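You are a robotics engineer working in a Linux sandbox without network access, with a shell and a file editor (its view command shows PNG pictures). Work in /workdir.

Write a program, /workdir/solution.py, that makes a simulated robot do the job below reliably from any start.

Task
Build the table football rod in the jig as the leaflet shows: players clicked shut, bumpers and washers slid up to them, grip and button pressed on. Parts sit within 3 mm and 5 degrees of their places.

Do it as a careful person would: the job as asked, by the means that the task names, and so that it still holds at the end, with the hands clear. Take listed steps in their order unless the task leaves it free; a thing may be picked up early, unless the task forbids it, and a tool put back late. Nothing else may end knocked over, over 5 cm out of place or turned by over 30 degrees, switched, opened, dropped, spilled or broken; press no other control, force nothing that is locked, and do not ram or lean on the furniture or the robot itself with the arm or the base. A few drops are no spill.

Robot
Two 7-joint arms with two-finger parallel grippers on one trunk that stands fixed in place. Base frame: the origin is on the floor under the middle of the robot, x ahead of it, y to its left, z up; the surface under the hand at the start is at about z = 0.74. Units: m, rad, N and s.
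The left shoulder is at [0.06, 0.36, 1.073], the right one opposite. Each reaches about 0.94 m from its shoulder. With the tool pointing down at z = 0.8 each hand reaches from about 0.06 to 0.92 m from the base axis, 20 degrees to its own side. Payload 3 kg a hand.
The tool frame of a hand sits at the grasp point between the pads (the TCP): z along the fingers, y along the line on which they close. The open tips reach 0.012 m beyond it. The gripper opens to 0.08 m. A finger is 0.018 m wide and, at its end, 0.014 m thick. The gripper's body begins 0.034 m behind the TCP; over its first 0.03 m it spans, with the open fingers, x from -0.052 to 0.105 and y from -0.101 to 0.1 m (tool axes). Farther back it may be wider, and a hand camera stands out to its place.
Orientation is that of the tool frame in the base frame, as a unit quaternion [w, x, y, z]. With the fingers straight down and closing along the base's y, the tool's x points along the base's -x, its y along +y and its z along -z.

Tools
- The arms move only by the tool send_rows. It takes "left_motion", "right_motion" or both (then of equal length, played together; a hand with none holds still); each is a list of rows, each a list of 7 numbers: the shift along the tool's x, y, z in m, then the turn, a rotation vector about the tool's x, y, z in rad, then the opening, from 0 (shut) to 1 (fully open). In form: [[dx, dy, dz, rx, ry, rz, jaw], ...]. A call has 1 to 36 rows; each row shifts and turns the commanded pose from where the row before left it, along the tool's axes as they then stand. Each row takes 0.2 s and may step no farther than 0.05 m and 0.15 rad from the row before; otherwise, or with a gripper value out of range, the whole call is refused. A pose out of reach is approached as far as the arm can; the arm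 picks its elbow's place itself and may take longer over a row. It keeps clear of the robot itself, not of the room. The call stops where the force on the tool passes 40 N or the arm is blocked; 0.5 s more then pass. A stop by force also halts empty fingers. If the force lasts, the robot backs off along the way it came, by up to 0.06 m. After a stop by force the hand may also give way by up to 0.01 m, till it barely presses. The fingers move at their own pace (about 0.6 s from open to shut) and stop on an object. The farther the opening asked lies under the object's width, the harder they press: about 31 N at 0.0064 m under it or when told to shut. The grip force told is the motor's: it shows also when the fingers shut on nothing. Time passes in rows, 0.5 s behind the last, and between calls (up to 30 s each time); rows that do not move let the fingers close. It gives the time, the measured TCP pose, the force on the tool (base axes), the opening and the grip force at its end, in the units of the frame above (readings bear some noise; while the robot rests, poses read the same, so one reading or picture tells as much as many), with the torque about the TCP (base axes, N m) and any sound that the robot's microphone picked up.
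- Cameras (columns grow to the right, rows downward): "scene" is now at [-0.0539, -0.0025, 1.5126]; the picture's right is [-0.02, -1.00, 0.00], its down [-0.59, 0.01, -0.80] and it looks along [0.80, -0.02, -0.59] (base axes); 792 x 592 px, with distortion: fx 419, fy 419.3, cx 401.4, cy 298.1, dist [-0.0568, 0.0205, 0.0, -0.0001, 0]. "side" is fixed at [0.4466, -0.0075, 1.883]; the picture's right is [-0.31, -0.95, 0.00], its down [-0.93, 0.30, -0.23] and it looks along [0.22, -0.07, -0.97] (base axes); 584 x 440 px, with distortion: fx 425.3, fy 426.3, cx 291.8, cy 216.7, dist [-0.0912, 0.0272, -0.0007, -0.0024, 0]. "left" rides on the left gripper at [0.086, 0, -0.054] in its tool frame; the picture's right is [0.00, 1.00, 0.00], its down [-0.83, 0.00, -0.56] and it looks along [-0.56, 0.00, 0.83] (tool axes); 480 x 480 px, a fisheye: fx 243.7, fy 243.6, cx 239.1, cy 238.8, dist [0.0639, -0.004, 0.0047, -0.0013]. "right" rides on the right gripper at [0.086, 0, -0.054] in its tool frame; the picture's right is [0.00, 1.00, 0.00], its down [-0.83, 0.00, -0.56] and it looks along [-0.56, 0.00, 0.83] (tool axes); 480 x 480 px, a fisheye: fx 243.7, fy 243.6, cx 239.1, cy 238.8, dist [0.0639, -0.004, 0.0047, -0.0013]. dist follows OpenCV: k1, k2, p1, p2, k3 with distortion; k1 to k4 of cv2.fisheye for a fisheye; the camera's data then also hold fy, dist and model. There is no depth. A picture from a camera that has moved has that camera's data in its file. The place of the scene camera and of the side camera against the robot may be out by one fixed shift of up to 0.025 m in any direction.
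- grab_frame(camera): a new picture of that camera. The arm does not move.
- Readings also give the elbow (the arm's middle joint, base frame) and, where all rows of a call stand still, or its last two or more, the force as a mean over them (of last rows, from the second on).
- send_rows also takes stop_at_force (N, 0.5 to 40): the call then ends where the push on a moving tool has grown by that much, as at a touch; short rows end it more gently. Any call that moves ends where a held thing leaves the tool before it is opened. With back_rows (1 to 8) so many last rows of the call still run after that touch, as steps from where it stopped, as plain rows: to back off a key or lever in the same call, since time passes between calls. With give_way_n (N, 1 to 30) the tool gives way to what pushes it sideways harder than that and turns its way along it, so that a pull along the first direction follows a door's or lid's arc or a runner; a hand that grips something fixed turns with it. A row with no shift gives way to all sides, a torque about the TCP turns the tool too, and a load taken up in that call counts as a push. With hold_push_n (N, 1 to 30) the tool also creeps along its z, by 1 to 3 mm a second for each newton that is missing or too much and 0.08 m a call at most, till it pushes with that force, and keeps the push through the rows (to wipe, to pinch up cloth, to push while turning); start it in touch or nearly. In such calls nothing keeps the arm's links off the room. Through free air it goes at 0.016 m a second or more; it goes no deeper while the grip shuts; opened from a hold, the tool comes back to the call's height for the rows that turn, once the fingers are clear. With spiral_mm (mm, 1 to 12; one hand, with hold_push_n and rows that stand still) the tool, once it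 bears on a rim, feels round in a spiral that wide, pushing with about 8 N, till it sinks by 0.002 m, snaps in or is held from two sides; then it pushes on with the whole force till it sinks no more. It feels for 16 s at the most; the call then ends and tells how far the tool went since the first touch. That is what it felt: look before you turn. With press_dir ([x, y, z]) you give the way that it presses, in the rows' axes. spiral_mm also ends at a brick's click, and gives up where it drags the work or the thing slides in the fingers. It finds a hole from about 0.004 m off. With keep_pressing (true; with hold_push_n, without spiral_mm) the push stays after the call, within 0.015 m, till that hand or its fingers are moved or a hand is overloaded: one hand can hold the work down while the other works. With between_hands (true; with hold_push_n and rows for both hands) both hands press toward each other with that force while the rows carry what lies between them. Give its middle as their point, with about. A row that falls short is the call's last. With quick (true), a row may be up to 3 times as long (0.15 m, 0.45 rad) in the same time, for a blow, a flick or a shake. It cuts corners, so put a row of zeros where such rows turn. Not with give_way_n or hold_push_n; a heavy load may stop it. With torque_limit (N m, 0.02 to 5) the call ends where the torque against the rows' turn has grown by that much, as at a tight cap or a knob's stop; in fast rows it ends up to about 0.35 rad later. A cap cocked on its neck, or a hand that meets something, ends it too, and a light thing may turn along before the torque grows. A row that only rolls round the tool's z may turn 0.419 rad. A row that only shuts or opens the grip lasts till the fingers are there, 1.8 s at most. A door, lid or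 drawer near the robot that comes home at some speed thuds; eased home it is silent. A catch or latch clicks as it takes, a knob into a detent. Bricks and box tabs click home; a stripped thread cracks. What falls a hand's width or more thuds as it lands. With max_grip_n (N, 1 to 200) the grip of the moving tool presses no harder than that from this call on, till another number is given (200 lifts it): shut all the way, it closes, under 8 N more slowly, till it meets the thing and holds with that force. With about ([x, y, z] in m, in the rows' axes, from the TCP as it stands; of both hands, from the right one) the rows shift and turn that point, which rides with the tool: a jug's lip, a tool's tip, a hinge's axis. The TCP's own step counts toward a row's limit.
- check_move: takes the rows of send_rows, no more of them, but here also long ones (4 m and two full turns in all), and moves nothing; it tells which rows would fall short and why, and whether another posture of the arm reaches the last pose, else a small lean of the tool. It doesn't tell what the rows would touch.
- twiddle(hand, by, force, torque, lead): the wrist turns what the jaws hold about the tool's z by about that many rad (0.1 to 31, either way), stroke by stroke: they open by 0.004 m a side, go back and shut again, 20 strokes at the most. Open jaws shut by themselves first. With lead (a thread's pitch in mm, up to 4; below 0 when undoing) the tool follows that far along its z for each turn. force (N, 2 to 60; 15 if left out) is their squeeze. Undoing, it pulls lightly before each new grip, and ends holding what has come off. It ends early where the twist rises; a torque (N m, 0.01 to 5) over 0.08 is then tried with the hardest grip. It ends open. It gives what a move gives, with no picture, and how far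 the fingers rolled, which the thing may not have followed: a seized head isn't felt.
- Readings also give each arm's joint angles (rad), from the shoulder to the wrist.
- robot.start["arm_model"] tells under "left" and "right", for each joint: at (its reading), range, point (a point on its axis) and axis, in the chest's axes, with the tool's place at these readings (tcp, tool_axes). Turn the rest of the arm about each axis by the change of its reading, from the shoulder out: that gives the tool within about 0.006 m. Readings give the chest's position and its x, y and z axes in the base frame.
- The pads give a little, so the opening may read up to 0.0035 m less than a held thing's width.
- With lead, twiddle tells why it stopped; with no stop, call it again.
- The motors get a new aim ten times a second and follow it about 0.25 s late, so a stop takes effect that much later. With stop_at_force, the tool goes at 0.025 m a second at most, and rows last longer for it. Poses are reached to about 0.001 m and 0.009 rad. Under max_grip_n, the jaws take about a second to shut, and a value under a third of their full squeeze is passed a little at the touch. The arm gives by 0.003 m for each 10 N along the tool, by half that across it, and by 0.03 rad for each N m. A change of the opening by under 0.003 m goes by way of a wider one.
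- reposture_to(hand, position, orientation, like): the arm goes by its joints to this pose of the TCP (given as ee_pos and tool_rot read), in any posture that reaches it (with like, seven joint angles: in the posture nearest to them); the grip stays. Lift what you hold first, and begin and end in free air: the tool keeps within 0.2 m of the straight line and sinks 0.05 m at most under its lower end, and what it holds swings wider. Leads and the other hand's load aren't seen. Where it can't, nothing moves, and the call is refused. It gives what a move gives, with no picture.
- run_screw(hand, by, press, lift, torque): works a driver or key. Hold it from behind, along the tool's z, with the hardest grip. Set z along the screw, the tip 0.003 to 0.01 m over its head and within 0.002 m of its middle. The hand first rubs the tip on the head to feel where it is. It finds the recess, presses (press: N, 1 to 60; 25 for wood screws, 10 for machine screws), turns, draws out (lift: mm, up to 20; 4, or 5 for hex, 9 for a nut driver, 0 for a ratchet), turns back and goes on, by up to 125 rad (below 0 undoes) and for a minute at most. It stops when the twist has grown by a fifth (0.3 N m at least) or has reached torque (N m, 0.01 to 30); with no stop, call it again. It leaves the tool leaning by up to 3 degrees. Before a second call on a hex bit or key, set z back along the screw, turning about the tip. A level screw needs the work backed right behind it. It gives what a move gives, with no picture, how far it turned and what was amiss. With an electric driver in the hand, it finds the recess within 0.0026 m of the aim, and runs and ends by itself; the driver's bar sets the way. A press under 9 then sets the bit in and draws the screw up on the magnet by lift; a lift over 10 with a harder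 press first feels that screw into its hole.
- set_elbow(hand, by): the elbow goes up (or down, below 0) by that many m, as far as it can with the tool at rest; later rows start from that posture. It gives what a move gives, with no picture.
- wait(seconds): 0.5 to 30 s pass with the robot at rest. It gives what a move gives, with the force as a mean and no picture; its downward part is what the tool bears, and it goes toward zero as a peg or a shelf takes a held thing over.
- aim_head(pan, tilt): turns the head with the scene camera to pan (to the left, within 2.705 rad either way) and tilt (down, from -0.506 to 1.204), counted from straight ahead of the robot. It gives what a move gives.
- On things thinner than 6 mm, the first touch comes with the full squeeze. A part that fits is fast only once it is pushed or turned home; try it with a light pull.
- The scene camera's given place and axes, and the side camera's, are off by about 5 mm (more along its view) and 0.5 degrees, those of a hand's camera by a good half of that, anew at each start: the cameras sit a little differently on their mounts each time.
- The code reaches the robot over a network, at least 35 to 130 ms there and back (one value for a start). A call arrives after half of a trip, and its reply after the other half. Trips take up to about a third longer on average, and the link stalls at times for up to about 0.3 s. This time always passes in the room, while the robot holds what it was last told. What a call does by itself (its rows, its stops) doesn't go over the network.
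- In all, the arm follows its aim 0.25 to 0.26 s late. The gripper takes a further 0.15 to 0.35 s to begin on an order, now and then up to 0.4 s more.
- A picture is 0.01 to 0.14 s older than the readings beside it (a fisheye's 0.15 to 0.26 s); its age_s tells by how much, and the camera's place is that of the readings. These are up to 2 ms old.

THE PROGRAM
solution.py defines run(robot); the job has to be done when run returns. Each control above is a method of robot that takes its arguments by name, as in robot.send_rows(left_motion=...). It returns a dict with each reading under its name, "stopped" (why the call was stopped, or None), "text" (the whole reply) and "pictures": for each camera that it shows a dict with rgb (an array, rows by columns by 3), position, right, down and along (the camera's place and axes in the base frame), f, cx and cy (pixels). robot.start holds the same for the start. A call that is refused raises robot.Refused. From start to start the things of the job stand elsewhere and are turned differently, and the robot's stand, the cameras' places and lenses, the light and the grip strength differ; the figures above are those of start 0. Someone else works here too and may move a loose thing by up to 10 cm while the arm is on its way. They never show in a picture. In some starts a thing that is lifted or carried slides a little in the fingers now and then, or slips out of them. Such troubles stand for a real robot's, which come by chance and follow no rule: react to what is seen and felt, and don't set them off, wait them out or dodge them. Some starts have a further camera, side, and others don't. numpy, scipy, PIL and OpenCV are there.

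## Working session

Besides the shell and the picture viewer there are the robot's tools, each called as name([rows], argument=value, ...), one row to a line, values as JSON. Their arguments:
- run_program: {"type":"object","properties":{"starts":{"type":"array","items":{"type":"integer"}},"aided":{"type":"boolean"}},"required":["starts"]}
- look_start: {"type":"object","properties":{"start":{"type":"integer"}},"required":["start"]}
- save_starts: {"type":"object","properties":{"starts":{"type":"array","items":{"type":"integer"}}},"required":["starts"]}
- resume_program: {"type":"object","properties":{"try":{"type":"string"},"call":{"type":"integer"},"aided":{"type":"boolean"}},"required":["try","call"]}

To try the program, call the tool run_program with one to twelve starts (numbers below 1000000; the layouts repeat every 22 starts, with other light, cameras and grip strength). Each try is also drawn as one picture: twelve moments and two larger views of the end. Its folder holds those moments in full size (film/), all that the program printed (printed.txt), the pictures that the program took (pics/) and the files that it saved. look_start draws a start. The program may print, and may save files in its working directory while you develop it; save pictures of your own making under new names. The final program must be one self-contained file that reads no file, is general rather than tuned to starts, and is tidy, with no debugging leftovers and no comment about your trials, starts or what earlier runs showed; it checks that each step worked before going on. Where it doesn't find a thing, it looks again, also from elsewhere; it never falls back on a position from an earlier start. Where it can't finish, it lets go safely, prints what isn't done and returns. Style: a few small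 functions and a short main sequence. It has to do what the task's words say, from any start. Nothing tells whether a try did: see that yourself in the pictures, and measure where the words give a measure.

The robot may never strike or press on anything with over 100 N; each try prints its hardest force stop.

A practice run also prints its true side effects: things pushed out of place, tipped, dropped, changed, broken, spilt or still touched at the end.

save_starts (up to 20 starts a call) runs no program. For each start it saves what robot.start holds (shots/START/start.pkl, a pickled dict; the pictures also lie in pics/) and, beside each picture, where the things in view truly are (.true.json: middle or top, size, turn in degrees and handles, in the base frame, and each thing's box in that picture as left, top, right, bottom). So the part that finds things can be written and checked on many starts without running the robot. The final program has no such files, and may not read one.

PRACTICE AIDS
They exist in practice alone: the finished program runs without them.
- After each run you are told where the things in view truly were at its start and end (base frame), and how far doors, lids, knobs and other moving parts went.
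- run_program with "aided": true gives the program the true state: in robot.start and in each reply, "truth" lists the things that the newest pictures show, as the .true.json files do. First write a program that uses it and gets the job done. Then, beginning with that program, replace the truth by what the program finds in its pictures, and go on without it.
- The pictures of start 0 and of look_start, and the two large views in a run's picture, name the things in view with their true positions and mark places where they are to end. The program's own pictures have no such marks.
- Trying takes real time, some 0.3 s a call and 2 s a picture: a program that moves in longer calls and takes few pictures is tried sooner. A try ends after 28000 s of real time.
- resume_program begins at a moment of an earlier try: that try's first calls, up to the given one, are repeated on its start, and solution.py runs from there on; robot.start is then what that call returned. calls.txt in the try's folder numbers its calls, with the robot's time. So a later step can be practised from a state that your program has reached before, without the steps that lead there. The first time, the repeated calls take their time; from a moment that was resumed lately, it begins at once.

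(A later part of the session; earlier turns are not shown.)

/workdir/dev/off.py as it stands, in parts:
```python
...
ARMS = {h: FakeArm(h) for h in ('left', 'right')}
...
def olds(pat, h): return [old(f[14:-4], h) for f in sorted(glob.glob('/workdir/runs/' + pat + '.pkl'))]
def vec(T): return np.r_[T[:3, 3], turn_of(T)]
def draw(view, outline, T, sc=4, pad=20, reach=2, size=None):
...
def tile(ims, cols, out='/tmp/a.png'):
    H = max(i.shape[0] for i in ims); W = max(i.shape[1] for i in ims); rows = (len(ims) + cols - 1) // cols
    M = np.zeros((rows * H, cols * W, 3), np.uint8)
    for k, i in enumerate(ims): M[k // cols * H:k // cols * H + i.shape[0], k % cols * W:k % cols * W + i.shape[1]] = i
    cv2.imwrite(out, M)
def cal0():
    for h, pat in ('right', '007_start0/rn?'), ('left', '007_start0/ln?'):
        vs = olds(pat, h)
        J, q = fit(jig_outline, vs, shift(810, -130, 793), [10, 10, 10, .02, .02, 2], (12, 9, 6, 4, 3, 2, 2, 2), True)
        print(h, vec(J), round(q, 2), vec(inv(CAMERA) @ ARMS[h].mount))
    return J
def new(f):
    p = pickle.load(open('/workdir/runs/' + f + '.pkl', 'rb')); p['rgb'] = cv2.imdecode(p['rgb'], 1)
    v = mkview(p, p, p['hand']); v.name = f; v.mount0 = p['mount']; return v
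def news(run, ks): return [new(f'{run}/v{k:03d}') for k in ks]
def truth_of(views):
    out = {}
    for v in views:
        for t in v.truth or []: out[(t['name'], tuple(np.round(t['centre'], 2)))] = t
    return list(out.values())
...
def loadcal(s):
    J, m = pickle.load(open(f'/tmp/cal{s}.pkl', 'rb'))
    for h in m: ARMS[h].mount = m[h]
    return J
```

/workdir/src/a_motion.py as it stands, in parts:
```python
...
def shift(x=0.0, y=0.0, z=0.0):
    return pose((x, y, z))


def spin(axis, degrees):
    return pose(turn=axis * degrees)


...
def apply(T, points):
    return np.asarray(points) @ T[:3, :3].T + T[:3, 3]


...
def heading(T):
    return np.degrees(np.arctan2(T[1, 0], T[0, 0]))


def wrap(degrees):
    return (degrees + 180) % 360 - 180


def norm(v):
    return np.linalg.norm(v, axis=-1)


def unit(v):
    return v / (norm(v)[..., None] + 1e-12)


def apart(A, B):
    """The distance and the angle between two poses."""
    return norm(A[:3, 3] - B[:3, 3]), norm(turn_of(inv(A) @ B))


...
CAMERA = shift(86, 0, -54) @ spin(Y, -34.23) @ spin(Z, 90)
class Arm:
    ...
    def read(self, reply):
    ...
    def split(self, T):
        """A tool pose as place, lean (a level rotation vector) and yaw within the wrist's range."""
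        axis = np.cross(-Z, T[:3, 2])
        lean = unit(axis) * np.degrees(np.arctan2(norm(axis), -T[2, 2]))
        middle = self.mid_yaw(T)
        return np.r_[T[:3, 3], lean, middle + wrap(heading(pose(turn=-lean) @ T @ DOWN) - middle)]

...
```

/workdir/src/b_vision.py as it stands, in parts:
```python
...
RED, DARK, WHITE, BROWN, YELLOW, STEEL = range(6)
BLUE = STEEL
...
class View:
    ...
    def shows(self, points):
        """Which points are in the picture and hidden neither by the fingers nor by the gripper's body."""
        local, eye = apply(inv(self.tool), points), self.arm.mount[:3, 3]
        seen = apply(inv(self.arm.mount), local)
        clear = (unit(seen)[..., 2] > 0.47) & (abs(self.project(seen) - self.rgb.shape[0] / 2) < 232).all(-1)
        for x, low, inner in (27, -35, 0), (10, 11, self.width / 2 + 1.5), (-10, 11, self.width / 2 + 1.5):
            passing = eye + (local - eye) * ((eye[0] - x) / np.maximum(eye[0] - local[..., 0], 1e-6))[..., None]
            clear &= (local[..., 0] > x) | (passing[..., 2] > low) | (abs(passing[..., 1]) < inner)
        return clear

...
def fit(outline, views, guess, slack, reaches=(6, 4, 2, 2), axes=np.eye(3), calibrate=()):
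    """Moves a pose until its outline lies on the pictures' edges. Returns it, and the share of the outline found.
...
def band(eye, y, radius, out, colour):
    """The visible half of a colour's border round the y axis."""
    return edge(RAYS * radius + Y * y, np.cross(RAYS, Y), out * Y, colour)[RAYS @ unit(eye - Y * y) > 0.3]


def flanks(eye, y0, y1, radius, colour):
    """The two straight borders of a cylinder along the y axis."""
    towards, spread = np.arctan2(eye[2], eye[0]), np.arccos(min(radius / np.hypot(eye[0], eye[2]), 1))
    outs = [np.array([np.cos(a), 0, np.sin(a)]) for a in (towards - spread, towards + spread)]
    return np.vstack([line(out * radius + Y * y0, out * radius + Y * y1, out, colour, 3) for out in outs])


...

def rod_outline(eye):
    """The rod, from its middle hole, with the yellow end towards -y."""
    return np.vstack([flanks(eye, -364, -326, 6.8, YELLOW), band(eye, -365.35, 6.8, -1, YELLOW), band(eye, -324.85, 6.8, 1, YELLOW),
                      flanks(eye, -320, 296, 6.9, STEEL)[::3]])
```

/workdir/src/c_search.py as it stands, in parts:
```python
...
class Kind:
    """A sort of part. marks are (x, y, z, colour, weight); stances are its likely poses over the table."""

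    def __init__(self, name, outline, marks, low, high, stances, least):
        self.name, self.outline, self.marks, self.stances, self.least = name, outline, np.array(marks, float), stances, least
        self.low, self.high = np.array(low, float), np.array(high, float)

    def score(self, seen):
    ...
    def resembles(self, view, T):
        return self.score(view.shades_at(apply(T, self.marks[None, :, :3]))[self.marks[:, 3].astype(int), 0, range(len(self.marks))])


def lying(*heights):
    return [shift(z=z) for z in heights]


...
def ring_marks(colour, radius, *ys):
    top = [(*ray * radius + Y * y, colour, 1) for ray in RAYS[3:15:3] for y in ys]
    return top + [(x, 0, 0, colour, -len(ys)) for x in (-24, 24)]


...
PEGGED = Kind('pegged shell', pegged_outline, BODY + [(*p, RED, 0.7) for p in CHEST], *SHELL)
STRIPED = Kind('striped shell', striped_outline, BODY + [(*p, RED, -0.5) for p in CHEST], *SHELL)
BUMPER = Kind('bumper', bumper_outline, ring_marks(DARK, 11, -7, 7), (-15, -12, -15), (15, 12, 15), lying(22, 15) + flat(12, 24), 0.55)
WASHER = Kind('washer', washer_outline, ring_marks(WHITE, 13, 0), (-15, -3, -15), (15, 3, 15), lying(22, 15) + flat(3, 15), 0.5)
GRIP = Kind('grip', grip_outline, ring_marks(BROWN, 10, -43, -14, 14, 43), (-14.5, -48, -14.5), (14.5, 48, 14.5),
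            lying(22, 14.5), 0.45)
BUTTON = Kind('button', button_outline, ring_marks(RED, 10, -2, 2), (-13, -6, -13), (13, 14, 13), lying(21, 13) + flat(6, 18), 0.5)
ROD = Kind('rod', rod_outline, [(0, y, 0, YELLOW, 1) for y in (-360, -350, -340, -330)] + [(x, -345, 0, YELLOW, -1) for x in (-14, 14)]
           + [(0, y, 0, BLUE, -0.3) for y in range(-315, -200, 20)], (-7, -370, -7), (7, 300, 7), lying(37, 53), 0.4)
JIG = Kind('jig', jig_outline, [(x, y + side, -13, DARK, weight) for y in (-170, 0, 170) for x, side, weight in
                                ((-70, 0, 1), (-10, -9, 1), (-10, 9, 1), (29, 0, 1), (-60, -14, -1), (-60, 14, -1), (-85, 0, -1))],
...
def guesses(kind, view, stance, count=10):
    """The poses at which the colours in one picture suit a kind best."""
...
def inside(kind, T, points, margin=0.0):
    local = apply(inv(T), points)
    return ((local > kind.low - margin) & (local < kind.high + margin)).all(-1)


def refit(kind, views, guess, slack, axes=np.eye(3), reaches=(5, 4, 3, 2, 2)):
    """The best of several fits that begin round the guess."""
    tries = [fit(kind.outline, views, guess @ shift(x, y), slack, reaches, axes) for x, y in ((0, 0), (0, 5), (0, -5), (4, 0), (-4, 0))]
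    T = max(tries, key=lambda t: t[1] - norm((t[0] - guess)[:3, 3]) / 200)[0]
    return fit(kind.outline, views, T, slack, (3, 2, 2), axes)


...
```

```bash
cd /workdir; python3 - <<'EOF'
b=open('src/b_vision.py').read()
b=b.replace('''"""Which points are in the picture and hidden''','''"""Which points are near, in the picture, and hidden''')
b=b.replace("clear = (unit(seen)[..., 2] > 0.47) &","clear = (norm(seen) < 450) & (unit(seen)[..., 2] > 0.47) &")
i=b.index('def rod_outline')
b=b[:i]+'''def rod_outline(eye):
    """The rod, along +y from the middle of its yellow end."""
    return np.vstack([flanks(eye, -19, 19, 6.8, YELLOW), band(eye, -20.25, 6.8, -1, YELLOW), band(eye, 20.25, 6.8, 1, YELLOW),
                      flanks(eye, 25, 640, 6.9, STEEL)[::3]])


'''
open('src/b_vision.py','w').write(b)
c=open('src/c_search.py').read()
i=c.index("ROD = Kind"); j=c.index("JIG = Kind")
c=c[:i]+'''ROD = Kind('rod', rod_outline, [(x, y, 0, YELLOW, weight) for y in (-16, 0, 16) for x, weight in ((0, 1), (-12, -0.5), (12, -0.5))]
           + [(0, 32, 0, YELLOW, -1), (0, 50, 0, BLUE, -1), (0, 80, 0, BLUE, -1)], (-7, -25, -7), (7, 645, 7), lying(37, 53), 0.4,
           [spin(Z, turn) for turn in range(-16, 17, 2)])
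'''+c[j:]
c=c.replace('''stances, least):
        self.name, self.outline, self.marks, self.stances, self.least = name, outline, np.array(marks, float), stances, least
        self.low, self.high = np.array(low, float), np.array(high, float)
''','''stances, least, tries=None):
        self.name, self.outline, self.marks, self.stances, self.least = name, outline, np.array(marks, float), stances, least
        self.low, self.high = np.array(low, float), np.array(high, float)
        self.tries = tries or [shift(x, y) for x, y in ((0, 0), (0, 5), (0, -5), (4, 0), (-4, 0))]
''')
i=c.index("def refit(")
c=c[:i]+'''def refit(kind, views, guess, slack, axes=np.eye(3)):
    """The best of several fits that begin round the guess."""
    fits = [fit(kind.outline, views, guess @ offset, slack, (5, 4, 3, 2), axes) for offset in kind.tries]
    T = max(fits, key=lambda f: f[1] - norm((f[0] - guess)[:3, 3]) / 200)[0]
    return fit(kind.outline, views, T, slack, (3, 2, 2), axes)


def search(kind, views, table, count, known=()):
    """The poses of up to so many parts of a kind, apart from the known parts (kind, pose)."""
    found = []
    for stance in kind.stances:
        fits = []
        for view in views:
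            for guess in guesses(kind, view, shift(z=table) @ stance):
                ray = guess[:3, 3] + np.arange(-30, 31, 5)[:, None] * unit((view.camera - guess)[:3, 3])
                if guess[0, 3] > 960 or any(inside(k, P, ray, 1).any() for k, P in known):
                    continue
                T = fit(kind.outline, [view], guess, [5, 5, 0.1, 0.1, 0.1, 10], (5, 4, 3))[0]
                if kind.resembles(view, T) > 0.55 and not any(norm(apart(T, P)) < 6 for _, P in fits):
                    T, share = refit(kind, views, T, [4, 4, 3, 0.3, 0.3, 5])
                    looks = [kind.resembles(v, T) for v in views if v.shows(T[:3, 3])] or [0]
                    if DBG: print('     ', kind.name, view.name[-4:], vec(T), round(share, 2), np.array(looks))
                    if share > kind.least and np.mean(looks) > 0.4:
                        fits.append((share + max(looks) + 0.1 * len(looks), T))
        for _, T in sorted(fits, key=lambda f: -f[0]):
            if len(found) < count and not any(inside(kind, P, T[:3, 3], 8) for P in found):
                found.append(T)
        if len(found) == count:
            break
    return found


'''
open('src/c_search.py','w').write(c)
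EOF
cd dev; cat > t6.py <<'EOF'
exec(open('/workdir/dev/off.py').read())
import time
for s in map(int,sys.argv[2:]):
    J=loadcal(s); vs=news(f'014_start{s}',range(4)); known=[]; tr=truth_of(vs); print(s)
    for kind,n in (PEGGED,3),(STRIPED,3),(ROD,1),(GRIP,1),(BUMPER,2),(WASHER,2),(BUTTON,1):
        DBG=kind.name in sys.argv[1]
        t=time.time(); F=search(kind,vs[:4],J[2,3]-53,n,known); known+=[(kind,T) for T in F]; out=[]
        for T in F:
            c=apply(T,(kind.low+kind.high)/2); m=min([t for t in tr if kind.name.split()[0] in t['name']],key=lambda t:norm(np.array(t['centre'])*1000-c))
            e=c-np.array(m['centre'])*1000; e[2]+=2.5*(kind is PEGGED); h=wrap(heading(T)-(m['yaw']+90 if 'shell' in kind.name else 0))
            out.append(f"{np.round(e,1)} {h:.0f}" if norm(e)>3 or abs(h)>3 else 'ok')
        print('  ',kind.name,round(time.time()-t,1),*out,end='\n' if DBG else '')
    print()
EOF
python3 t6.py washer 7 9 >/tmp/o1 & python3 t6.py x 3 8 12 21 > /tmp/o2; wait; cat /tmp/o1 /tmp/o2
```

```text
7
   pegged shell 4.1 ok ok ok   striped shell 6.5 ok ok ok   rod 4.4 [17.7 -2.5  2.1] -3   grip 2.2 ok   bumper 2.4 ok ok      washer v000 [ 531.01 -409.82  762.15    0.      0.     -0.01] 0.07 [1.   0.05]
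      washer v000 [ 530.88 -394.59  761.68    0.01    0.      0.6 ] 0.06 [1.   0.03]
      washer v000 [ 531.1  -379.35  763.7     0.01   -0.     -0.45] 0.1 [0.93 0.  ]
      washer v000 [ 530.9  -336.24  763.07    0.      0.      0.03] 0.06 [0.9 0. ]
      washer v000 [ 522.63 -319.07  763.41   -0.01    0.     -0.73] 0.09 [0.96 0.  ]
      washer v000 [ 522.51 -307.04  762.5    -0.02    0.     -1.29] 0.15 [1. 0.]
      washer v000 [ 532.73 -288.38  758.53   -0.      0.      0.08] 0.11 [1. 0.]
      washer v000 [ 531.67 -285.8   764.28   -0.      0.     -0.63] 0.07 [1. 0.]
      washer v000 [ 532.49 -259.83  762.55   -0.     -0.      0.84] 0.01 [0.99 0.  ]
      washer v000 [ 530.62 -420.86  760.87    0.      0.      0.9 ] 0.08 [0.75 0.02]
      washer v001 [ 527.67 -741.97  761.94    0.      0.      0.  ] 0.0 [1.]
      washer v001 [ 527.67 -727.97  761.94    0.      0.      0.  ] 0.0 [1.]
      washer v001 [ 527.67 -713.97  761.94    0.      0.      0.  ] 0.0 [0.89]
      washer v001 [ 530.88 -654.97  762.08    0.      0.      0.04] 0.06 [0.75]
      washer v001 [ 530.47 -628.47  760.8     0.     -0.     -1.88] 0.22 [1.]
      washer v001 [ 530.83 -627.94  762.15   -0.01    0.     -5.08] 0.22 [1.]
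      washer v001 [ 530.85 -608.14  762.04   -0.02    0.     -1.17] 0.24 [1.]
      washer v001 [ 530.61 -600.68  761.5    -0.     -0.     -0.06] 0.05 [1.]
      washer v001 [ 527.67 -581.97  761.94    0.      0.      0.  ] 0.0 [1.]
      washer v001 [ 529.67 -567.97  761.94    0.      0.      0.  ] 0.0 [1.]
      washer v002 [522.55  35.05 759.58  -0.01   0.    -3.91] 0.2 [0. 1.]
      washer v002 [531.92 -61.04 765.14  -0.01   0.    -0.87] 0.09 [0. 1.]
      washer v002 [524.76 -63.43 762.37  -0.01   0.    -1.7 ] 0.1 [0.   0.75]
      washer v002 [522.62 -35.35 759.97  -0.03  -0.     1.87] 0.21 [0. 1.]
      washer v002 [523.9   44.87 762.57  -0.03  -0.    -0.28] 0.21 [0. 1.]
      washer v002 [534.96 -83.93 761.94   0.    -0.     0.  ] 0.0 [0. 1.]
      washer v002 [641.57   5.9  761.95   0.11   0.    -0.34] 0.71 [1. 1.]
      washer v002 [535.33 -82.82 761.94   0.     0.    45.  ] 0.0 [0. 1.]
      washer v002 [530.75 -66.31 762.76   0.     0.    43.12] 0.05 [0. 1.]
      washer v003 [531.22 261.16 764.2   -0.01  -0.    -0.29] 0.1 [0.   0.75]
      washer v003 [525.56 290.76 763.24   0.02   0.     0.22] 0.29 [0. 1.]
      washer v003 [525.56 290.75 763.19   0.02   0.     0.52] 0.29 [0. 1.]
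      washer v003 [529.91 348.12 766.85  -0.01   0.    -1.69] 0.16 [0. 1.]
      washer v003 [530.78 360.03 763.32   0.02  -0.    -2.33] 0.22 [0.03 0.75]
      washer v003 [531.26 260.88 763.95  -0.01   0.    -0.84] 0.1 [0.   0.75]
      washer v003 [649.01 451.52 769.79  -0.01  -0.    23.12] 0.25 [0. 1.]
      washer v003 [533.68 255.88 762.68  -0.    -0.    45.16] 0.03 [0.   0.75]
      washer v003 [532.7  266.96 762.4   -0.01  -0.    44.56] 0.05 [0. 1.]
      washer v000 [ 529.29 -415.48  754.93    0.      0.      0.63] 0.07 [1.   0.05]
      washer v000 [ 529.12 -400.7   754.28    0.      0.      0.4 ] 0.06 [0.75 0.04]
      washer v000 [ 529.42 -388.76  755.7     0.     -0.     -0.76] 0.06 [0.75 0.01]
      washer v000 [ 529.16 -339.26  755.78    0.     -0.     -0.75] 0.06 [0.79 0.  ]
      washer v000 [ 529.4  -309.9   755.82   -0.01   -0.      0.98] 0.1 [1. 0.]
      washer v000 [ 519.27 -310.42  754.74   -0.03    0.     -2.14] 0.16 [0.75 0.  ]
      washer v000 [ 521.02 -288.53  757.38   -0.02    0.     -5.25] 0.16 [0.71 0.  ]
      washer v000 [ 522.72 -288.59  757.56   -0.      0.     -3.76] 0.14 [1. 0.]
      washer v000 [ 518.88 -265.27  754.93    0.      0.      1.64] 0.04 [0.25 0.  ]
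      washer v000 [ 529.15 -425.98  754.6     0.      0.      1.31] 0.08 [0.75 0.12]
      washer v001 [ 525.67 -747.97  754.94    0.      0.      0.  ] 0.0 [1.]
      washer v001 [ 525.67 -733.97  754.94    0.      0.      0.  ] 0.0 [1.]
      washer v001 [ 525.67 -719.97  754.94    0.      0.      0.  ] 0.0 [0.85]
      washer v001 [ 529.35 -657.65  755.23    0.      0.     -0.24] 0.07 [0.75]
      washer v001 [ 528.88 -631.25  753.93    0.     -0.     -2.6 ] 0.22 [1.]
      washer v001 [ 529.27 -630.42  755.88   -0.02    0.     -4.39] 0.2 [1.]
      washer v001 [ 529.23 -610.89  754.93   -0.01    0.     -1.76] 0.24 [1.]
      washer v001 [ 529.44 -610.42  755.9    -0.     -0.      0.81] 0.2 [1.]
      washer v001 [ 525.67 -585.97  754.94    0.      0.      0.  ] 0.0 [1.]
      washer v001 [ 527.67 -571.97  754.94    0.      0.      0.  ] 0.0 [1.]
      washer v002 [521.81 -68.99 754.94  -0.01   0.    -1.82] 0.1 [0.   0.75]
      washer v002 [522.99 -68.94 755.26  -0.01   0.    -1.89] 0.09 [0.   0.75]
      washer v002 [521.37 -46.6  756.24   0.01  -0.    -1.96] 0.18 [0.   0.77]
      washer v002 [520.77  19.94 754.57  -0.02   0.    -4.57] 0.22 [0.   0.99]
      washer v002 [523.65  44.72 761.82  -0.02  -0.     1.16] 0.21 [0. 1.]
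      washer v002 [641.57   5.89 761.93   0.11   0.    -0.54] 0.71 [1. 1.]
      washer v002 [533.33 -88.82 754.94  -0.     0.    45.  ] 0.0 [0. 1.]
      washer v002 [531.14 -71.88 755.66  -0.    -0.    44.4 ] 0.04 [0. 1.]
      washer v002 [533.33 -60.82 754.94   0.     0.    45.  ] 0.0 [0.   0.75]
      washer v003 [525.33 255.13 757.14  -0.01   0.    -2.56] 0.09 [0.   0.75]
      washer v003 [522.82 284.15 754.86   0.01   0.     1.64] 0.23 [0. 1.]
      washer v003 [525.52 290.74 763.05   0.05   0.     0.99] 0.28 [0. 1.]
      washer v003 [527.13 343.82 757.76  -0.01   0.    -0.04] 0.13 [0. 1.]
      washer v003 [526.62 343.64 758.06  -0.02   0.    -3.33] 0.15 [0. 1.]
      washer v003 [529.65 255.7  757.33  -0.01   0.    -2.26] 0.11 [0.   0.75]
      washer v003 [648.01 451.8  750.5   -0.11   0.    -0.17] 0.28 [0.   0.83]
      washer v003 [531.85 250.36 755.64  -0.    -0.    45.42] 0.02 [0. 1.]
      washer v003 [533.35 260.73 754.94  -0.    -0.    45.  ] 0.0 [0. 1.]
      washer v000 [ 514.06 -289.46  740.1    90.     -0.      0.  ] 0.14 [0.75 0.  ]
      washer v000 [ 520.48 -272.58  742.94   90.     -0.     -0.  ] 0.0 [1. 0.]
      washer v000 [ 512.54 -255.19  745.04   89.99   -0.      0.  ] 0.09 [0.]
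      washer v000 [ 526.39 -432.27  742.77   90.      0.     -0.  ] 0.15 [1.   0.44]
      washer v000 [ 526.69 -410.77  742.37   90.      0.     -0.  ] 0.07 [0.75 0.14]
      washer v000 [ 526.6  -337.63  744.35   90.      0.     -0.  ] 0.05 [0.75 0.  ]
      washer v000 [ 526.37 -322.38  743.39   90.     -0.      0.  ] 0.1 [0.75 0.  ]
      washer v000 [ 515.38 -304.44  744.52   90.01   -0.      0.  ] 0.11 [1. 0.]
      washer v000 [ 526.52 -432.81  743.49   90.      0.     -0.  ] 0.15 [1.   0.45]
      washer v001 [ 521.67 -758.83  742.94   90.      0.      0.  ] 0.0 [1.]
      washer v001 [ 521.67 -744.83  742.94   90.      0.      0.  ] 0.0 [1.]
      washer v001 [ 524.95 -645.34  736.74   90.      0.     -0.  ] 0.2 [0.75]
      washer v001 [ 526.4  -642.71  743.08   90.      0.     -0.  ] 0.2 [0.75]
      washer v001 [ 525.01 -622.7   737.05   90.      0.     -0.  ] 0.06 [1.]
      washer v001 [ 526.53 -608.35  743.08   90.      0.     -0.  ] 0.17 [1.]
      washer v001 [ 521.67 -594.83  742.94   90.      0.      0.  ] 0.0 [1.]
      washer v001 [ 521.67 -580.83  742.94   90.      0.      0.  ] 0.0 [1.]
      washer v001 [ 521.67 -566.83  742.94   90.      0.      0.  ] 0.0 [1.]
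      washer v001 [ 522.73 -552.7   743.41   89.99   -0.      0.  ] 0.24 [1.]
      washer v002 [517.93  28.82 747.93  90.    -0.     0.  ] 0.12 [0.   0.75]
      washer v002 [515.92  40.62 740.44  90.    -0.    -0.  ] 0.12 [0.   0.81]
      washer v002 [519.51 -81.09 742.87  90.     0.    -0.  ] 0.08 [0. 1.]
      washer v002 [525.19 -73.93 742.55  90.     0.    -0.  ] 0.06 [0. 1.]
      washer v002 [516.05  25.28 742.95  90.    -0.     0.  ] 0.11 [0. 1.]
      washer v002 [645.81  -2.   743.27  89.99   0.01  -0.01] 0.4 [0. 1.]
      washer v002 [ 525.43 -111.63  742.98   87.75   23.52   23.51] 0.08 [0.   0.75]
      washer v003 [520.99 246.66 749.4   90.01   0.    -0.  ] 0.08 [0.   0.75]
      washer v003 [516.16 274.34 738.46  90.     0.    -0.  ] 0.19 [0.   0.83]
      washer v003 [518.33 330.14 743.55  89.99   0.01  -0.01] 0.15 [0.   0.94]
      washer v003 [518.94 330.97 745.16  89.99   0.01  -0.01] 0.15 [0.   0.96]
      washer v003 [522.94 356.89 740.6   90.     0.    -0.  ] 0.07 [0.   0.44]
      washer v003 [527.43 240.73 741.92  90.     0.    -0.  ] 0.09 [0. 1.]
      washer v003 [648.52 452.62 747.31  90.    -0.     0.  ] 0.2 [0.   0.84]
      washer v000 [ 529.56 -413.19  755.09   90.      0.     -0.  ] 0.07 [1.   0.12]
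      washer v000 [ 529.66 -398.46  754.8    90.      0.     -0.  ] 0.08 [0.75 0.08]
      washer v000 [ 529.4  -339.76  756.82   90.      0.     -0.  ] 0.04 [0.78 0.  ]
      washer v000 [ 521.11 -314.73  759.44   90.01    0.     -0.  ] 0.17 [0.85 0.  ]
      washer v000 [ 519.58 -311.67  755.47   90.01   -0.      0.  ] 0.17 [0.75 0.  ]
      washer v000 [ 518.88 -283.91  752.97   90.     -0.      0.  ] 0.09 [0.81 0.  ]
      washer v000 [ 518.59 -267.28  761.59   90.     -0.      0.  ] 0.07 [0.5 0. ]
      washer v000 [ 524.48 -254.58  754.94   90.     -0.      0.  ] 0.0 [1. 0.]
      washer v000 [ 529.19 -425.3   754.2    90.      0.     -0.  ] 0.08 [1.   0.28]
      washer v001 [ 523.67 -744.83  754.94   90.      0.      0.  ] 0.0 [1.]
      washer v001 [ 523.67 -730.83  754.94   90.      0.      0.  ] 0.0 [1.]
      washer v001 [ 529.15 -646.37  754.39   90.      0.     -0.  ] 0.1 [0.75]
      washer v001 [ 529.32 -637.44  755.88   90.      0.     -0.  ] 0.2 [0.75]
      washer v001 [ 529.16 -614.47  754.82   90.      0.      0.  ] 0.08 [0.99]
      washer v001 [ 523.7  -603.69  754.99   90.      0.     -0.  ] 0.15 [1.]
      washer v001 [ 523.67 -586.83  754.94   90.      0.      0.  ] 0.0 [1.]
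      washer v001 [ 523.67 -572.83  754.94   90.      0.      0.  ] 0.0 [1.]
      washer v001 [ 523.61 -552.3   749.88   90.      0.      0.  ] 0.23 [1.]
      washer v001 [ 525.39 -551.31  755.42   89.99   -0.      0.  ] 0.24 [1.]
      washer v002 [522.02 -72.16 754.87  90.     0.    -0.  ] 0.08 [0. 1.]
      washer v002 [518.63 -64.84 754.97  90.    -0.     0.  ] 0.09 [0.   0.75]
      washer v002 [520.66  19.06 754.98  90.     0.    -0.  ] 0.17 [0.   0.97]
      washer v002 [520.22  29.87 753.57  90.    -0.     0.  ] 0.13 [0.   0.91]
      washer v002 [521.29  49.02 757.2   90.    -0.     0.  ] 0.22 [0.   0.98]
      washer v002 [531.31 -89.14 754.55  90.     0.    -0.  ] 0.02 [0. 1.]
      washer v002 [ 530.33 -101.78  754.93   84.92   35.18   35.18] 0.01 [0. 1.]
      washer v003 [519.91 258.84 755.51  90.    -0.    -0.  ] 0.08 [0.   0.54]
      washer v003 [523.24 290.32 758.85  90.    -0.     0.01] 0.21 [0. 1.]
      washer v003 [522.33 335.53 754.29  89.99   0.01  -0.01] 0.14 [0. 1.]
      washer v003 [522.96 336.43 756.05  89.99   0.01  -0.01] 0.14 [0. 1.]
      washer v003 [529.96 249.55 753.28  90.     0.    -0.  ] 0.09 [0. 1.]
      washer v003 [648.71 452.11 747.83  89.99  -0.     0.  ] 0.2 [0.   0.83]
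   washer 10.1 ok
   button 0.6 ok
9
   pegged shell 3.5 ok ok ok   striped shell 4.9 ok ok ok   rod 2.6 [-12.8  -1.3   0.7] 2   grip 3.7 ok   bumper 2.6 ok ok      washer v000 [ 526.36 -394.62  763.07   -0.     -0.     -0.41] 0.01 [0.75 0.02]
      washer v000 [ 528.13 -381.82  762.56   -0.01    0.     -0.71] 0.06 [0.96 0.05]
      washer v000 [ 528.21 -367.99  761.78   -0.01   -0.      0.56] 0.06 [0.75 0.  ]
      washer v000 [ 528.88 -342.54  762.41   -0.01   -0.      1.21] 0.07 [0.75 0.  ]
      washer v000 [ 523.87 -328.48  762.36   -0.     -0.      0.24] 0.03 [1. 0.]
      washer v000 [ 523.   -315.42  762.59   -0.     -0.      0.69] 0.07 [1. 0.]
      washer v000 [ 524.53 -298.02  763.01   -0.      0.     -0.55] 0.03 [1. 0.]
      washer v000 [ 531.8  -283.98  763.44   -0.     -0.      0.75] 0.02 [1. 0.]
      washer v000 [ 531.86 -269.11  763.63   -0.     -0.      1.29] 0.01 [1. 0.]
      washer v000 [ 531.88 -256.18  763.47   -0.     -0.      0.7 ] 0.02 [1. 0.]
      washer v002 [526.53 -63.38 761.73   0.    -0.    -0.43] 0.03 [0.   0.75]
      washer v002 [529.14 -45.57 762.74  -0.    -0.     1.8 ] 0.01 [0. 1.]
      washer v002 [530.94 -33.31 763.48  -0.    -0.     2.25] 0.02 [0.   0.91]
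      washer v002 [523.72   9.31 762.42  -0.01   0.    -5.43] 0.06 [0. 1.]
      washer v002 [524.25  24.43 763.36  -0.    -0.     2.48] 0.08 [0.   0.78]
      washer v002 [522.6   31.89 760.68  -0.01  -0.     7.7 ] 0.1 [0.   0.97]
      washer v002 [527.59  51.19 762.58  -0.    -0.     0.34] 0.0 [0. 1.]
      washer v002 [532.1   65.4  762.97  -0.    -0.     0.34] 0.01 [0. 1.]
      washer v002 [531.91  79.45 762.77  -0.    -0.     0.59] 0.01 [0. 1.]
      washer v002 [531.36  95.9  763.39  -0.01   0.    -3.52] 0.15 [0. 1.]
      washer v003 [528.99 270.04 762.72   0.     0.     1.64] 0.0 [0. 1.]
      washer v003 [522.84 289.2  761.56  -0.     0.    -0.7 ] 0.04 [0.   0.98]
      washer v003 [522.96 299.17 761.89   0.    -0.    -0.69] 0.06 [0. 1.]
      washer v003 [523.36 332.68 763.2   -0.01   0.    -4.63] 0.18 [0.17 0.98]
      washer v003 [528.08 356.61 762.83  -0.     0.    -2.21] 0.18 [0.19 1.  ]
      washer v003 [528.03 356.82 762.72   0.01  -0.    -2.36] 0.17 [0.19 1.  ]
      washer v003 [528.51 385.2  762.87   0.01  -0.    -1.81] 0.06 [0.03 0.83]
      washer v003 [531.7  258.91 762.89  -0.    -0.     0.23] 0.02 [0.   0.75]
      washer v003 [642.17 255.76 761.99   0.     0.    -0.75] 0.73 [1. 1.]
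      washer v000 [ 525.4  -402.35  755.49    0.      0.      0.  ] 0.0 [1.   0.05]
      washer v000 [ 525.62 -375.98  754.83   -0.01    0.     -0.41] 0.06 [0.75 0.03]
      washer v000 [ 526.28 -345.61  755.07   -0.01   -0.      1.09] 0.07 [0.75 0.  ]
      washer v000 [ 525.7  -336.06  752.97   -0.     -0.      2.  ] 0.07 [0.75 0.  ]
      washer v000 [ 520.56 -311.69  756.66   -0.      0.     -1.03] 0.04 [0.98 0.  ]
      washer v000 [ 522.36 -301.97  756.17    0.      0.      0.21] 0.04 [1. 0.]
      washer v000 [ 520.43 -289.03  755.34    0.      0.      0.71] 0.03 [0.75 0.  ]
      washer v000 [ 529.86 -271.34  756.47   -0.     -0.      1.24] 0.02 [1. 0.]
      washer v000 [ 530.38 -258.33  756.29   -0.     -0.      0.73] 0.01 [1. 0.]
      washer v000 [ 531.4  -416.35  755.49    0.      0.      0.  ] 0.0 [1.  0.1]
      washer v002 [524.61 -60.31 754.43   0.    -0.    -1.61] 0.04 [0.   0.92]
      washer v002 [528.43 -40.3  756.68  -0.    -0.     2.55] 0.02 [0.   0.88]
      washer v002 [520.78   6.05 756.18  -0.01   0.    -4.95] 0.07 [0.   0.85]
      washer v002 [521.88  30.31 757.68  -0.01  -0.     4.42] 0.07 [0.   0.99]
      washer v002 [522.57  31.07 759.29   0.     0.     2.21] 0.08 [0. 1.]
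      washer v002 [528.15  55.78 755.81  -0.    -0.     0.74] 0.0 [0. 1.]
      washer v002 [528.11  69.68 755.81  -0.    -0.     0.69] 0.0 [0. 1.]
      washer v002 [529.27 -72.82 756.01  -0.    -0.     1.58] 0.02 [0. 1.]
      washer v002 [530.17  83.62 755.81  -0.    -0.     0.67] 0.01 [0. 1.]
      washer v002 [530.06  94.18 756.27  -0.01   0.    -4.23] 0.14 [0. 1.]
      washer v003 [529.96 261.21 755.91  -0.    -0.     0.42] 0.02 [0. 1.]
      washer v003 [524.99 273.38 756.09   0.     0.     0.14] 0.01 [0. 1.]
      washer v003 [520.26 287.74 754.72   0.    -0.     0.11] 0.06 [0.   0.85]
      washer v003 [520.86 343.86 755.88  -0.05  -0.     2.97] 0.19 [0.05 0.63]
      washer v003 [520.89 343.87 755.96  -0.04  -0.     2.66] 0.19 [0.05 0.64]
      washer v003 [525.29 363.67 754.04   0.01  -0.    -4.32] 0.13 [0.18 1.  ]
      washer v003 [642.18 255.78 761.93  -0.02   0.    -0.66] 0.73 [1. 1.]
      washer v003 [535.4  245.07 755.49   0.     0.    30.  ] 0.0 [0. 1.]
      washer v000 [ 521.4  -413.21  743.49   90.      0.      0.  ] 0.0 [1.   0.23]
      washer v000 [ 521.4  -395.21  743.49   90.      0.      0.  ] 0.0 [0.99 0.06]
      washer v000 [ 521.96 -341.95  743.86   90.      0.     -0.  ] 0.06 [0.75 0.  ]
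      washer v000 [ 521.55 -331.84  742.75   90.     -0.      0.  ] 0.08 [1. 0.]
      washer v000 [ 517.25 -314.69  743.7    90.      0.     -0.  ] 0.04 [0.91 0.  ]
      washer v000 [ 515.58 -301.48  743.05   90.     -0.      0.  ] 0.04 [0.76 0.  ]
      washer v000 [ 518.26 -285.2   749.03   90.     -0.      0.  ] 0.03 [0.92 0.  ]
      washer v000 [ 527.3  -272.73  742.52   90.      0.     -0.  ] 0.08 [1. 0.]
      washer v000 [ 526.87 -261.01  741.38   90.      0.     -0.  ] 0.02 [1. 0.]
      washer v000 [ 527.13 -246.59  741.7    90.      0.     -0.  ] 0.02 [1. 0.]
      washer v001 [ 525.88 -533.53  743.49   89.44   11.77   11.77] 0.0 [1.]
      washer v001 [ 493.72 -683.47  743.49   75.73   58.11   58.11] 0.0 [0.75]
      washer v001 [ 493.72 -669.47  743.49   75.73   58.11   58.11] 0.0 [0]
      washer v001 [ 495.72 -655.47  743.49   75.73   58.11   58.11] 0.0 [0]
      washer v001 [ 499.72 -641.47  743.49   75.73   58.11   58.11] 0.0 [0]
      washer v002 [527.24 -82.53 742.15  90.     0.    -0.  ] 0.02 [0. 1.]
      washer v002 [526.26 -63.2  741.73  90.     0.    -0.  ] 0.03 [0.   0.75]
      washer v002 [517.26   7.17 744.26  90.     0.    -0.  ] 0.02 [0.   0.75]
      washer v002 [508.69  29.01 744.12  90.     0.    -0.  ] 0.06 [0.   0.75]
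      washer v002 [517.84  40.14 743.57  90.    -0.     0.  ] 0.01 [0.   0.89]
      washer v002 [527.29  52.07 741.97  90.     0.    -0.  ] 0.02 [0. 1.]
      washer v002 [527.43  66.1  741.87  90.     0.    -0.  ] 0.02 [0. 1.]
      washer v002 [520.73  82.24 743.55  90.     0.    -0.  ] 0.08 [0. 1.]
      washer v002 [527.28  94.38 741.57  90.     0.    -0.  ] 0.02 [0. 1.]
      washer v002 [637.47 275.56 744.06  90.03   0.    -0.  ] 0.15 [1. 0.]
      washer v003 [528.51 246.84 742.26  90.     0.    -0.  ] 0.02 [0. 1.]
      washer v003 [514.66 267.89 744.63  90.    -0.    -0.  ] 0.04 [0.   0.75]
      washer v003 [516.03 323.26 744.05  90.01   0.    -0.  ] 0.14 [0.   0.75]
      washer v003 [517.09 348.76 737.65  90.     0.    -0.  ] 0.09 [-0.    0.95]
      washer v003 [516.56 351.77 743.29  90.01   0.    -0.  ] 0.13 [0.06 0.75]
      washer v003 [520.59 370.96 741.76  90.    -0.     0.  ] 0.12 [0.01 1.  ]
      washer v003 [528.84 234.02 743.24  90.    -0.     0.  ] 0.02 [0. 1.]
      washer v003 [646.14 237.18 741.98  90.01   0.    -0.  ] 0.39 [0.   0.87]
      washer v000 [ 521.74 -322.27  756.17   90.      0.     -0.  ] 0.04 [1. 0.]
      washer v000 [ 520.28 -309.51  755.37   90.     -0.      0.  ] 0.06 [0.94 0.  ]
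      washer v000 [ 520.91 -297.97  754.59   90.     -0.      0.  ] 0.03 [1. 0.]
      washer v000 [ 530.12 -281.69  754.81   90.      0.     -0.  ] 0.05 [1. 0.]
      washer v000 [ 525.4  -403.21  755.49   90.      0.      0.  ] 0.0 [1.   0.14]
      washer v000 [ 525.58 -377.16  756.     90.     -0.     -0.  ] 0.06 [0.75 0.01]
      washer v000 [ 525.48 -341.51  754.9    90.     -0.      0.  ] 0.07 [0.75 0.  ]
      washer v000 [ 529.71 -271.23  753.17   90.01    0.     -0.  ] 0.02 [1. 0.]
      washer v000 [ 529.95 -256.75  753.52   90.      0.     -0.  ] 0.02 [1. 0.]
      washer v000 [ 530.04 -242.14  753.98   90.      0.     -0.  ] 0.03 [1. 0.]
      washer v001 [ 529.88 -531.53  755.49   89.44   11.77   11.77] 0.0 [1.]
      washer v001 [ 497.72 -679.47  755.49   75.73   58.11   58.11] 0.0 [0.75]
      washer v001 [ 497.72 -665.47  755.49   75.73   58.11   58.11] 0.0 [0]
      washer v001 [ 499.72 -651.47  755.49   75.73   58.11   58.11] 0.0 [0]
      washer v001 [ 503.72 -635.47  755.49   75.73   58.11   58.11] 0.0 [0]
      washer v002 [526.43  54.68 754.81  90.     0.    -0.  ] 0.0 [0. 1.]
      washer v002 [525.51  71.07 755.09  90.     0.    -0.  ] 0.0 [0. 1.]
      washer v002 [523.24  84.96 755.61  90.     0.    -0.  ] 0.06 [0. 1.]
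      washer v002 [531.69 -71.69 759.15  90.     0.    -0.  ] 0.03 [0. 1.]
      washer v002 [530.23 -55.08 753.95  90.     0.    -0.  ] 0.02 [0.  0.7]
      washer v002 [521.22  13.17 754.93  90.    -0.     0.  ] 0.03 [0.   0.98]
      washer v002 [520.74  34.89 755.96  90.     0.    -0.  ] 0.03 [0.   0.89]
      washer v002 [530.05  96.46 753.43  90.     0.    -0.  ] 0.03 [0. 1.]
      washer v002 [635.07 271.04 758.87  89.99  -0.     0.  ] 0.17 [0.95 0.09]
      washer v003 [518.53 275.5  755.69  90.     0.    -0.  ] 0.04 [0.   0.75]
      washer v003 [520.22 289.7  755.74  90.     0.    -0.  ] 0.07 [0.   0.81]
      washer v003 [519.93 328.86 754.49  90.01  -0.     0.  ] 0.15 [0.  0.8]
      washer v003 [525.16 358.81 756.24  90.     0.    -0.  ] 0.16 [0.02 1.  ]
      washer v003 [525.86 378.14 755.56  90.    -0.     0.  ] 0.07 [0.12 1.  ]
      washer v003 [531.33 250.65 754.61  90.     0.    -0.  ] 0.02 [0. 1.]
      washer v003 [515.18 373.67 754.07  84.93  35.17  35.18] 0.08 [0.12 0.99]
   washer 9.2 ok
   button 0.6 ok
3
   pegged shell 3.0 ok ok ok   striped shell 5.2 ok ok ok   rod 5.1 [39.7 -3.6 -0.9] -7   grip 1.9 ok   bumper 2.7 ok ok   washer 2.4 ok ok   button 0.6 ok
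8
   pegged shell 3.6 ok ok ok   striped shell 5.6 ok ok ok   rod 5.1 [-4.7 -0.1 -2.5] 1   grip 2.4 ok   bumper 2.6 ok ok   washer 2.4 ok ok   button 0.6 ok
12
   pegged shell 3.5 ok ok ok   striped shell 5.4 ok ok ok   rod 3.6 [25.2 -2.1 -2. ] -4   grip 3.7 ok   bumper 5.4 ok ok   washer 2.4 ok ok   button 0.6 ok
21
   pegged shell 3.6 ok ok ok   striped shell 5.6 ok ok ok   rod 8.8   grip 3.7 ok   bumper 2.6 ok ok   washer 2.4 ok ok   button 0.5 ok
```

```bash
cd /workdir; python3 - <<'EOF'
c=open('src/c_search.py').read()
c=c.replace("colour, -len(ys)) for x","colour, -2 * len(ys)) for x")
open('src/c_search.py','w').write(c)
EOF
cd dev; cat > t7.py <<'EOF'
exec(open('/workdir/dev/off.py').read())
ims=[]
for s in 3,21,8:
    J=loadcal(s); vs=news(f'014_start{s}',range(4)); T=J@shift(95,-310,-16)
    print([ (a,round(fit(rod_outline,vs,T@spin(Z,a),[4,4,3,.3,.3,5],(5,4,3,2))[1],2)) for a in (-8,-4,-2,0,2,4,8)])
    ims+=[draw(v,rod_outline,T,size=900,pad=12) for v in vs[:2]]
cal0()
ims+=[draw(v,rod_outline,shift(905,-440,777),size=700) for v in olds('008_start0/rodR0','right')+olds('008_start0/rodL0','left')]
H=[np.vstack([np.pad(i,((0,4),(0,900-i.shape[1]+5),(0,0))) for i in ims[k::2]]) for k in (0,1)]
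tile(H,2)
EOF
python3 t7.py
```

```text
[(-8, np.float64(0.42)), (-4, np.float64(0.41)), (-2, np.float64(0.37)), (0, np.float64(0.47)), (2, np.float64(0.38)), (4, np.float64(0.33)), (8, np.float64(0.32))]
[(-8, np.float64(0.38)), (-4, np.float64(0.42)), (-2, np.float64(0.42)), (0, np.float64(0.43)), (2, np.float64(0.4)), (4, np.float64(0.35)), (8, np.float64(0.35))]
[(-8, np.float64(0.4)), (-4, np.float64(0.41)), (-2, np.float64(0.43)), (0, np.float64(0.53)), (2, np.float64(0.53)), (4, np.float64(0.37)), (8, np.float64(0.35))]Traceback (most recent call last):
  File "/workdir/dev/t7.py", line 7, in <module>
    cal0()
    ~~~~^^
  File "<string>", line 38, in cal0
  File "/workdir/src/b_vision.py", line 112, in fit
    along, levers = slope @ view.camera[:3, :3].T @ axes, (apply(view.camera, points) - T[:3, 3]) @ axes
                    ~~~~~~~~~~~~~~~~~~~~~~~~~~~~~~^~~~~~
ValueError: matmul: Input operand 1 does not have enough dimensions (has 0, gufunc core with signature (n?,k),(k,m?)->(n?,m?) requires 1)
```

View /tmp/a.png

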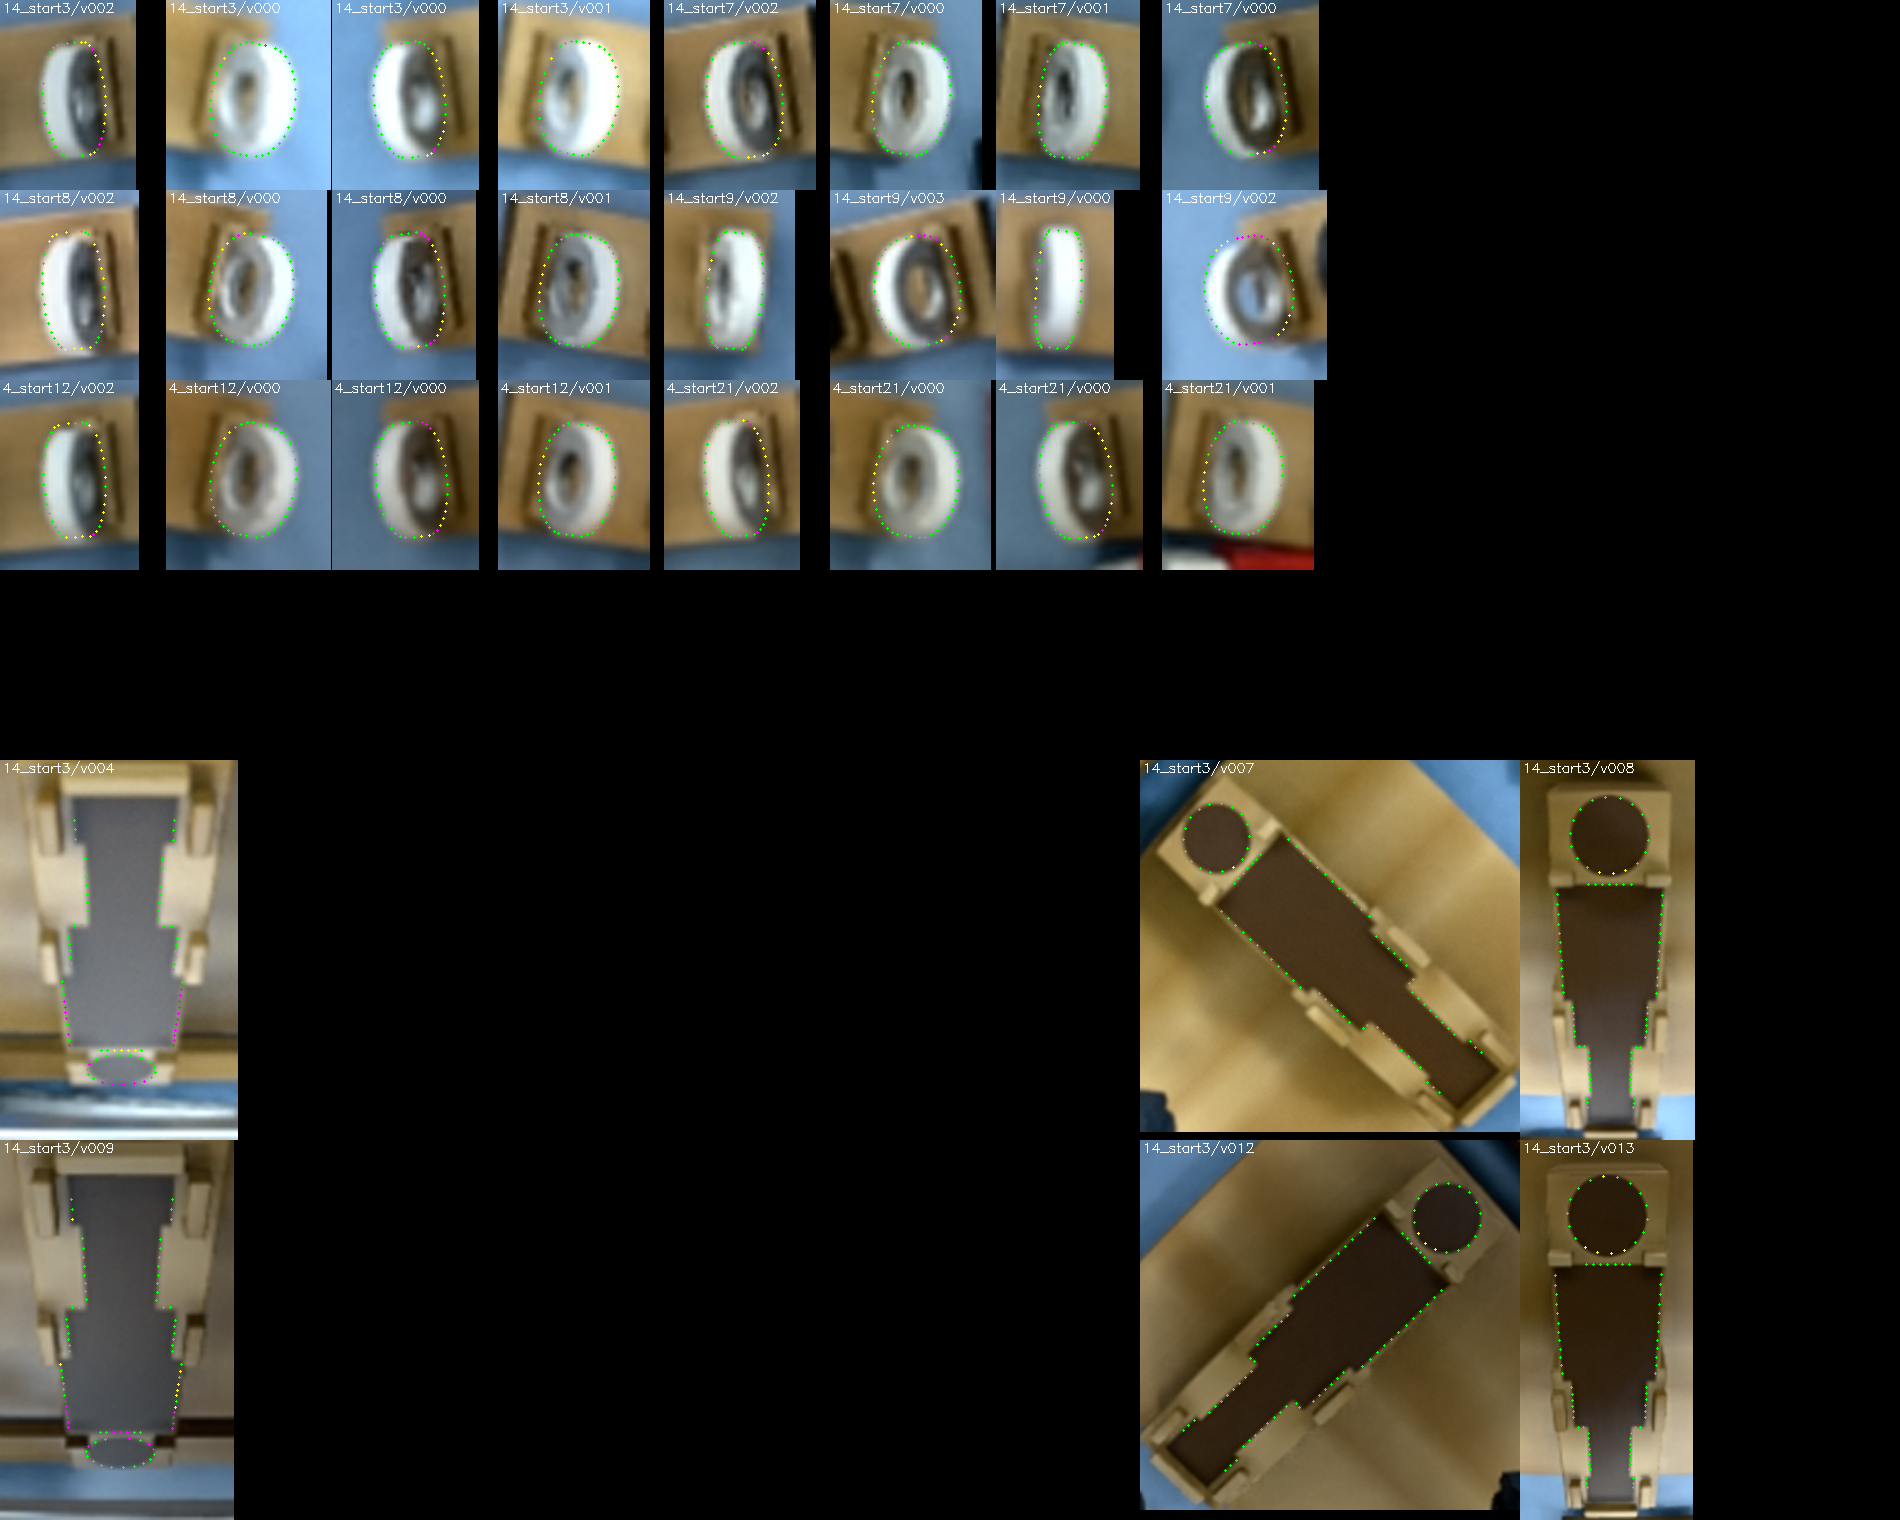

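```bash
cd /workdir/dev; python3 - <<'EOF'
t=open('off.py').read()
i=t.index('def cal0():'); j=t.index('def new(')
t=t[:i]+'''def cal0():
    for a in ARMS.values(): a.mount = CAMERA
    vs = olds('007_start0/rn?', 'right') + olds('007_start0/ln?', 'left')
    return fit(jig_outline, vs, shift(810, -130, 793), [10, 10, 10, .02, .02, 2], (12, 9, 6, 4, 3, 2, 2, 2), calibrate=list(ARMS.values()))[0]
'''+t[j:]
open('off.py','w').write(t)
EOF
python3 t7.py >/dev/null
```

```text
(no output)
```

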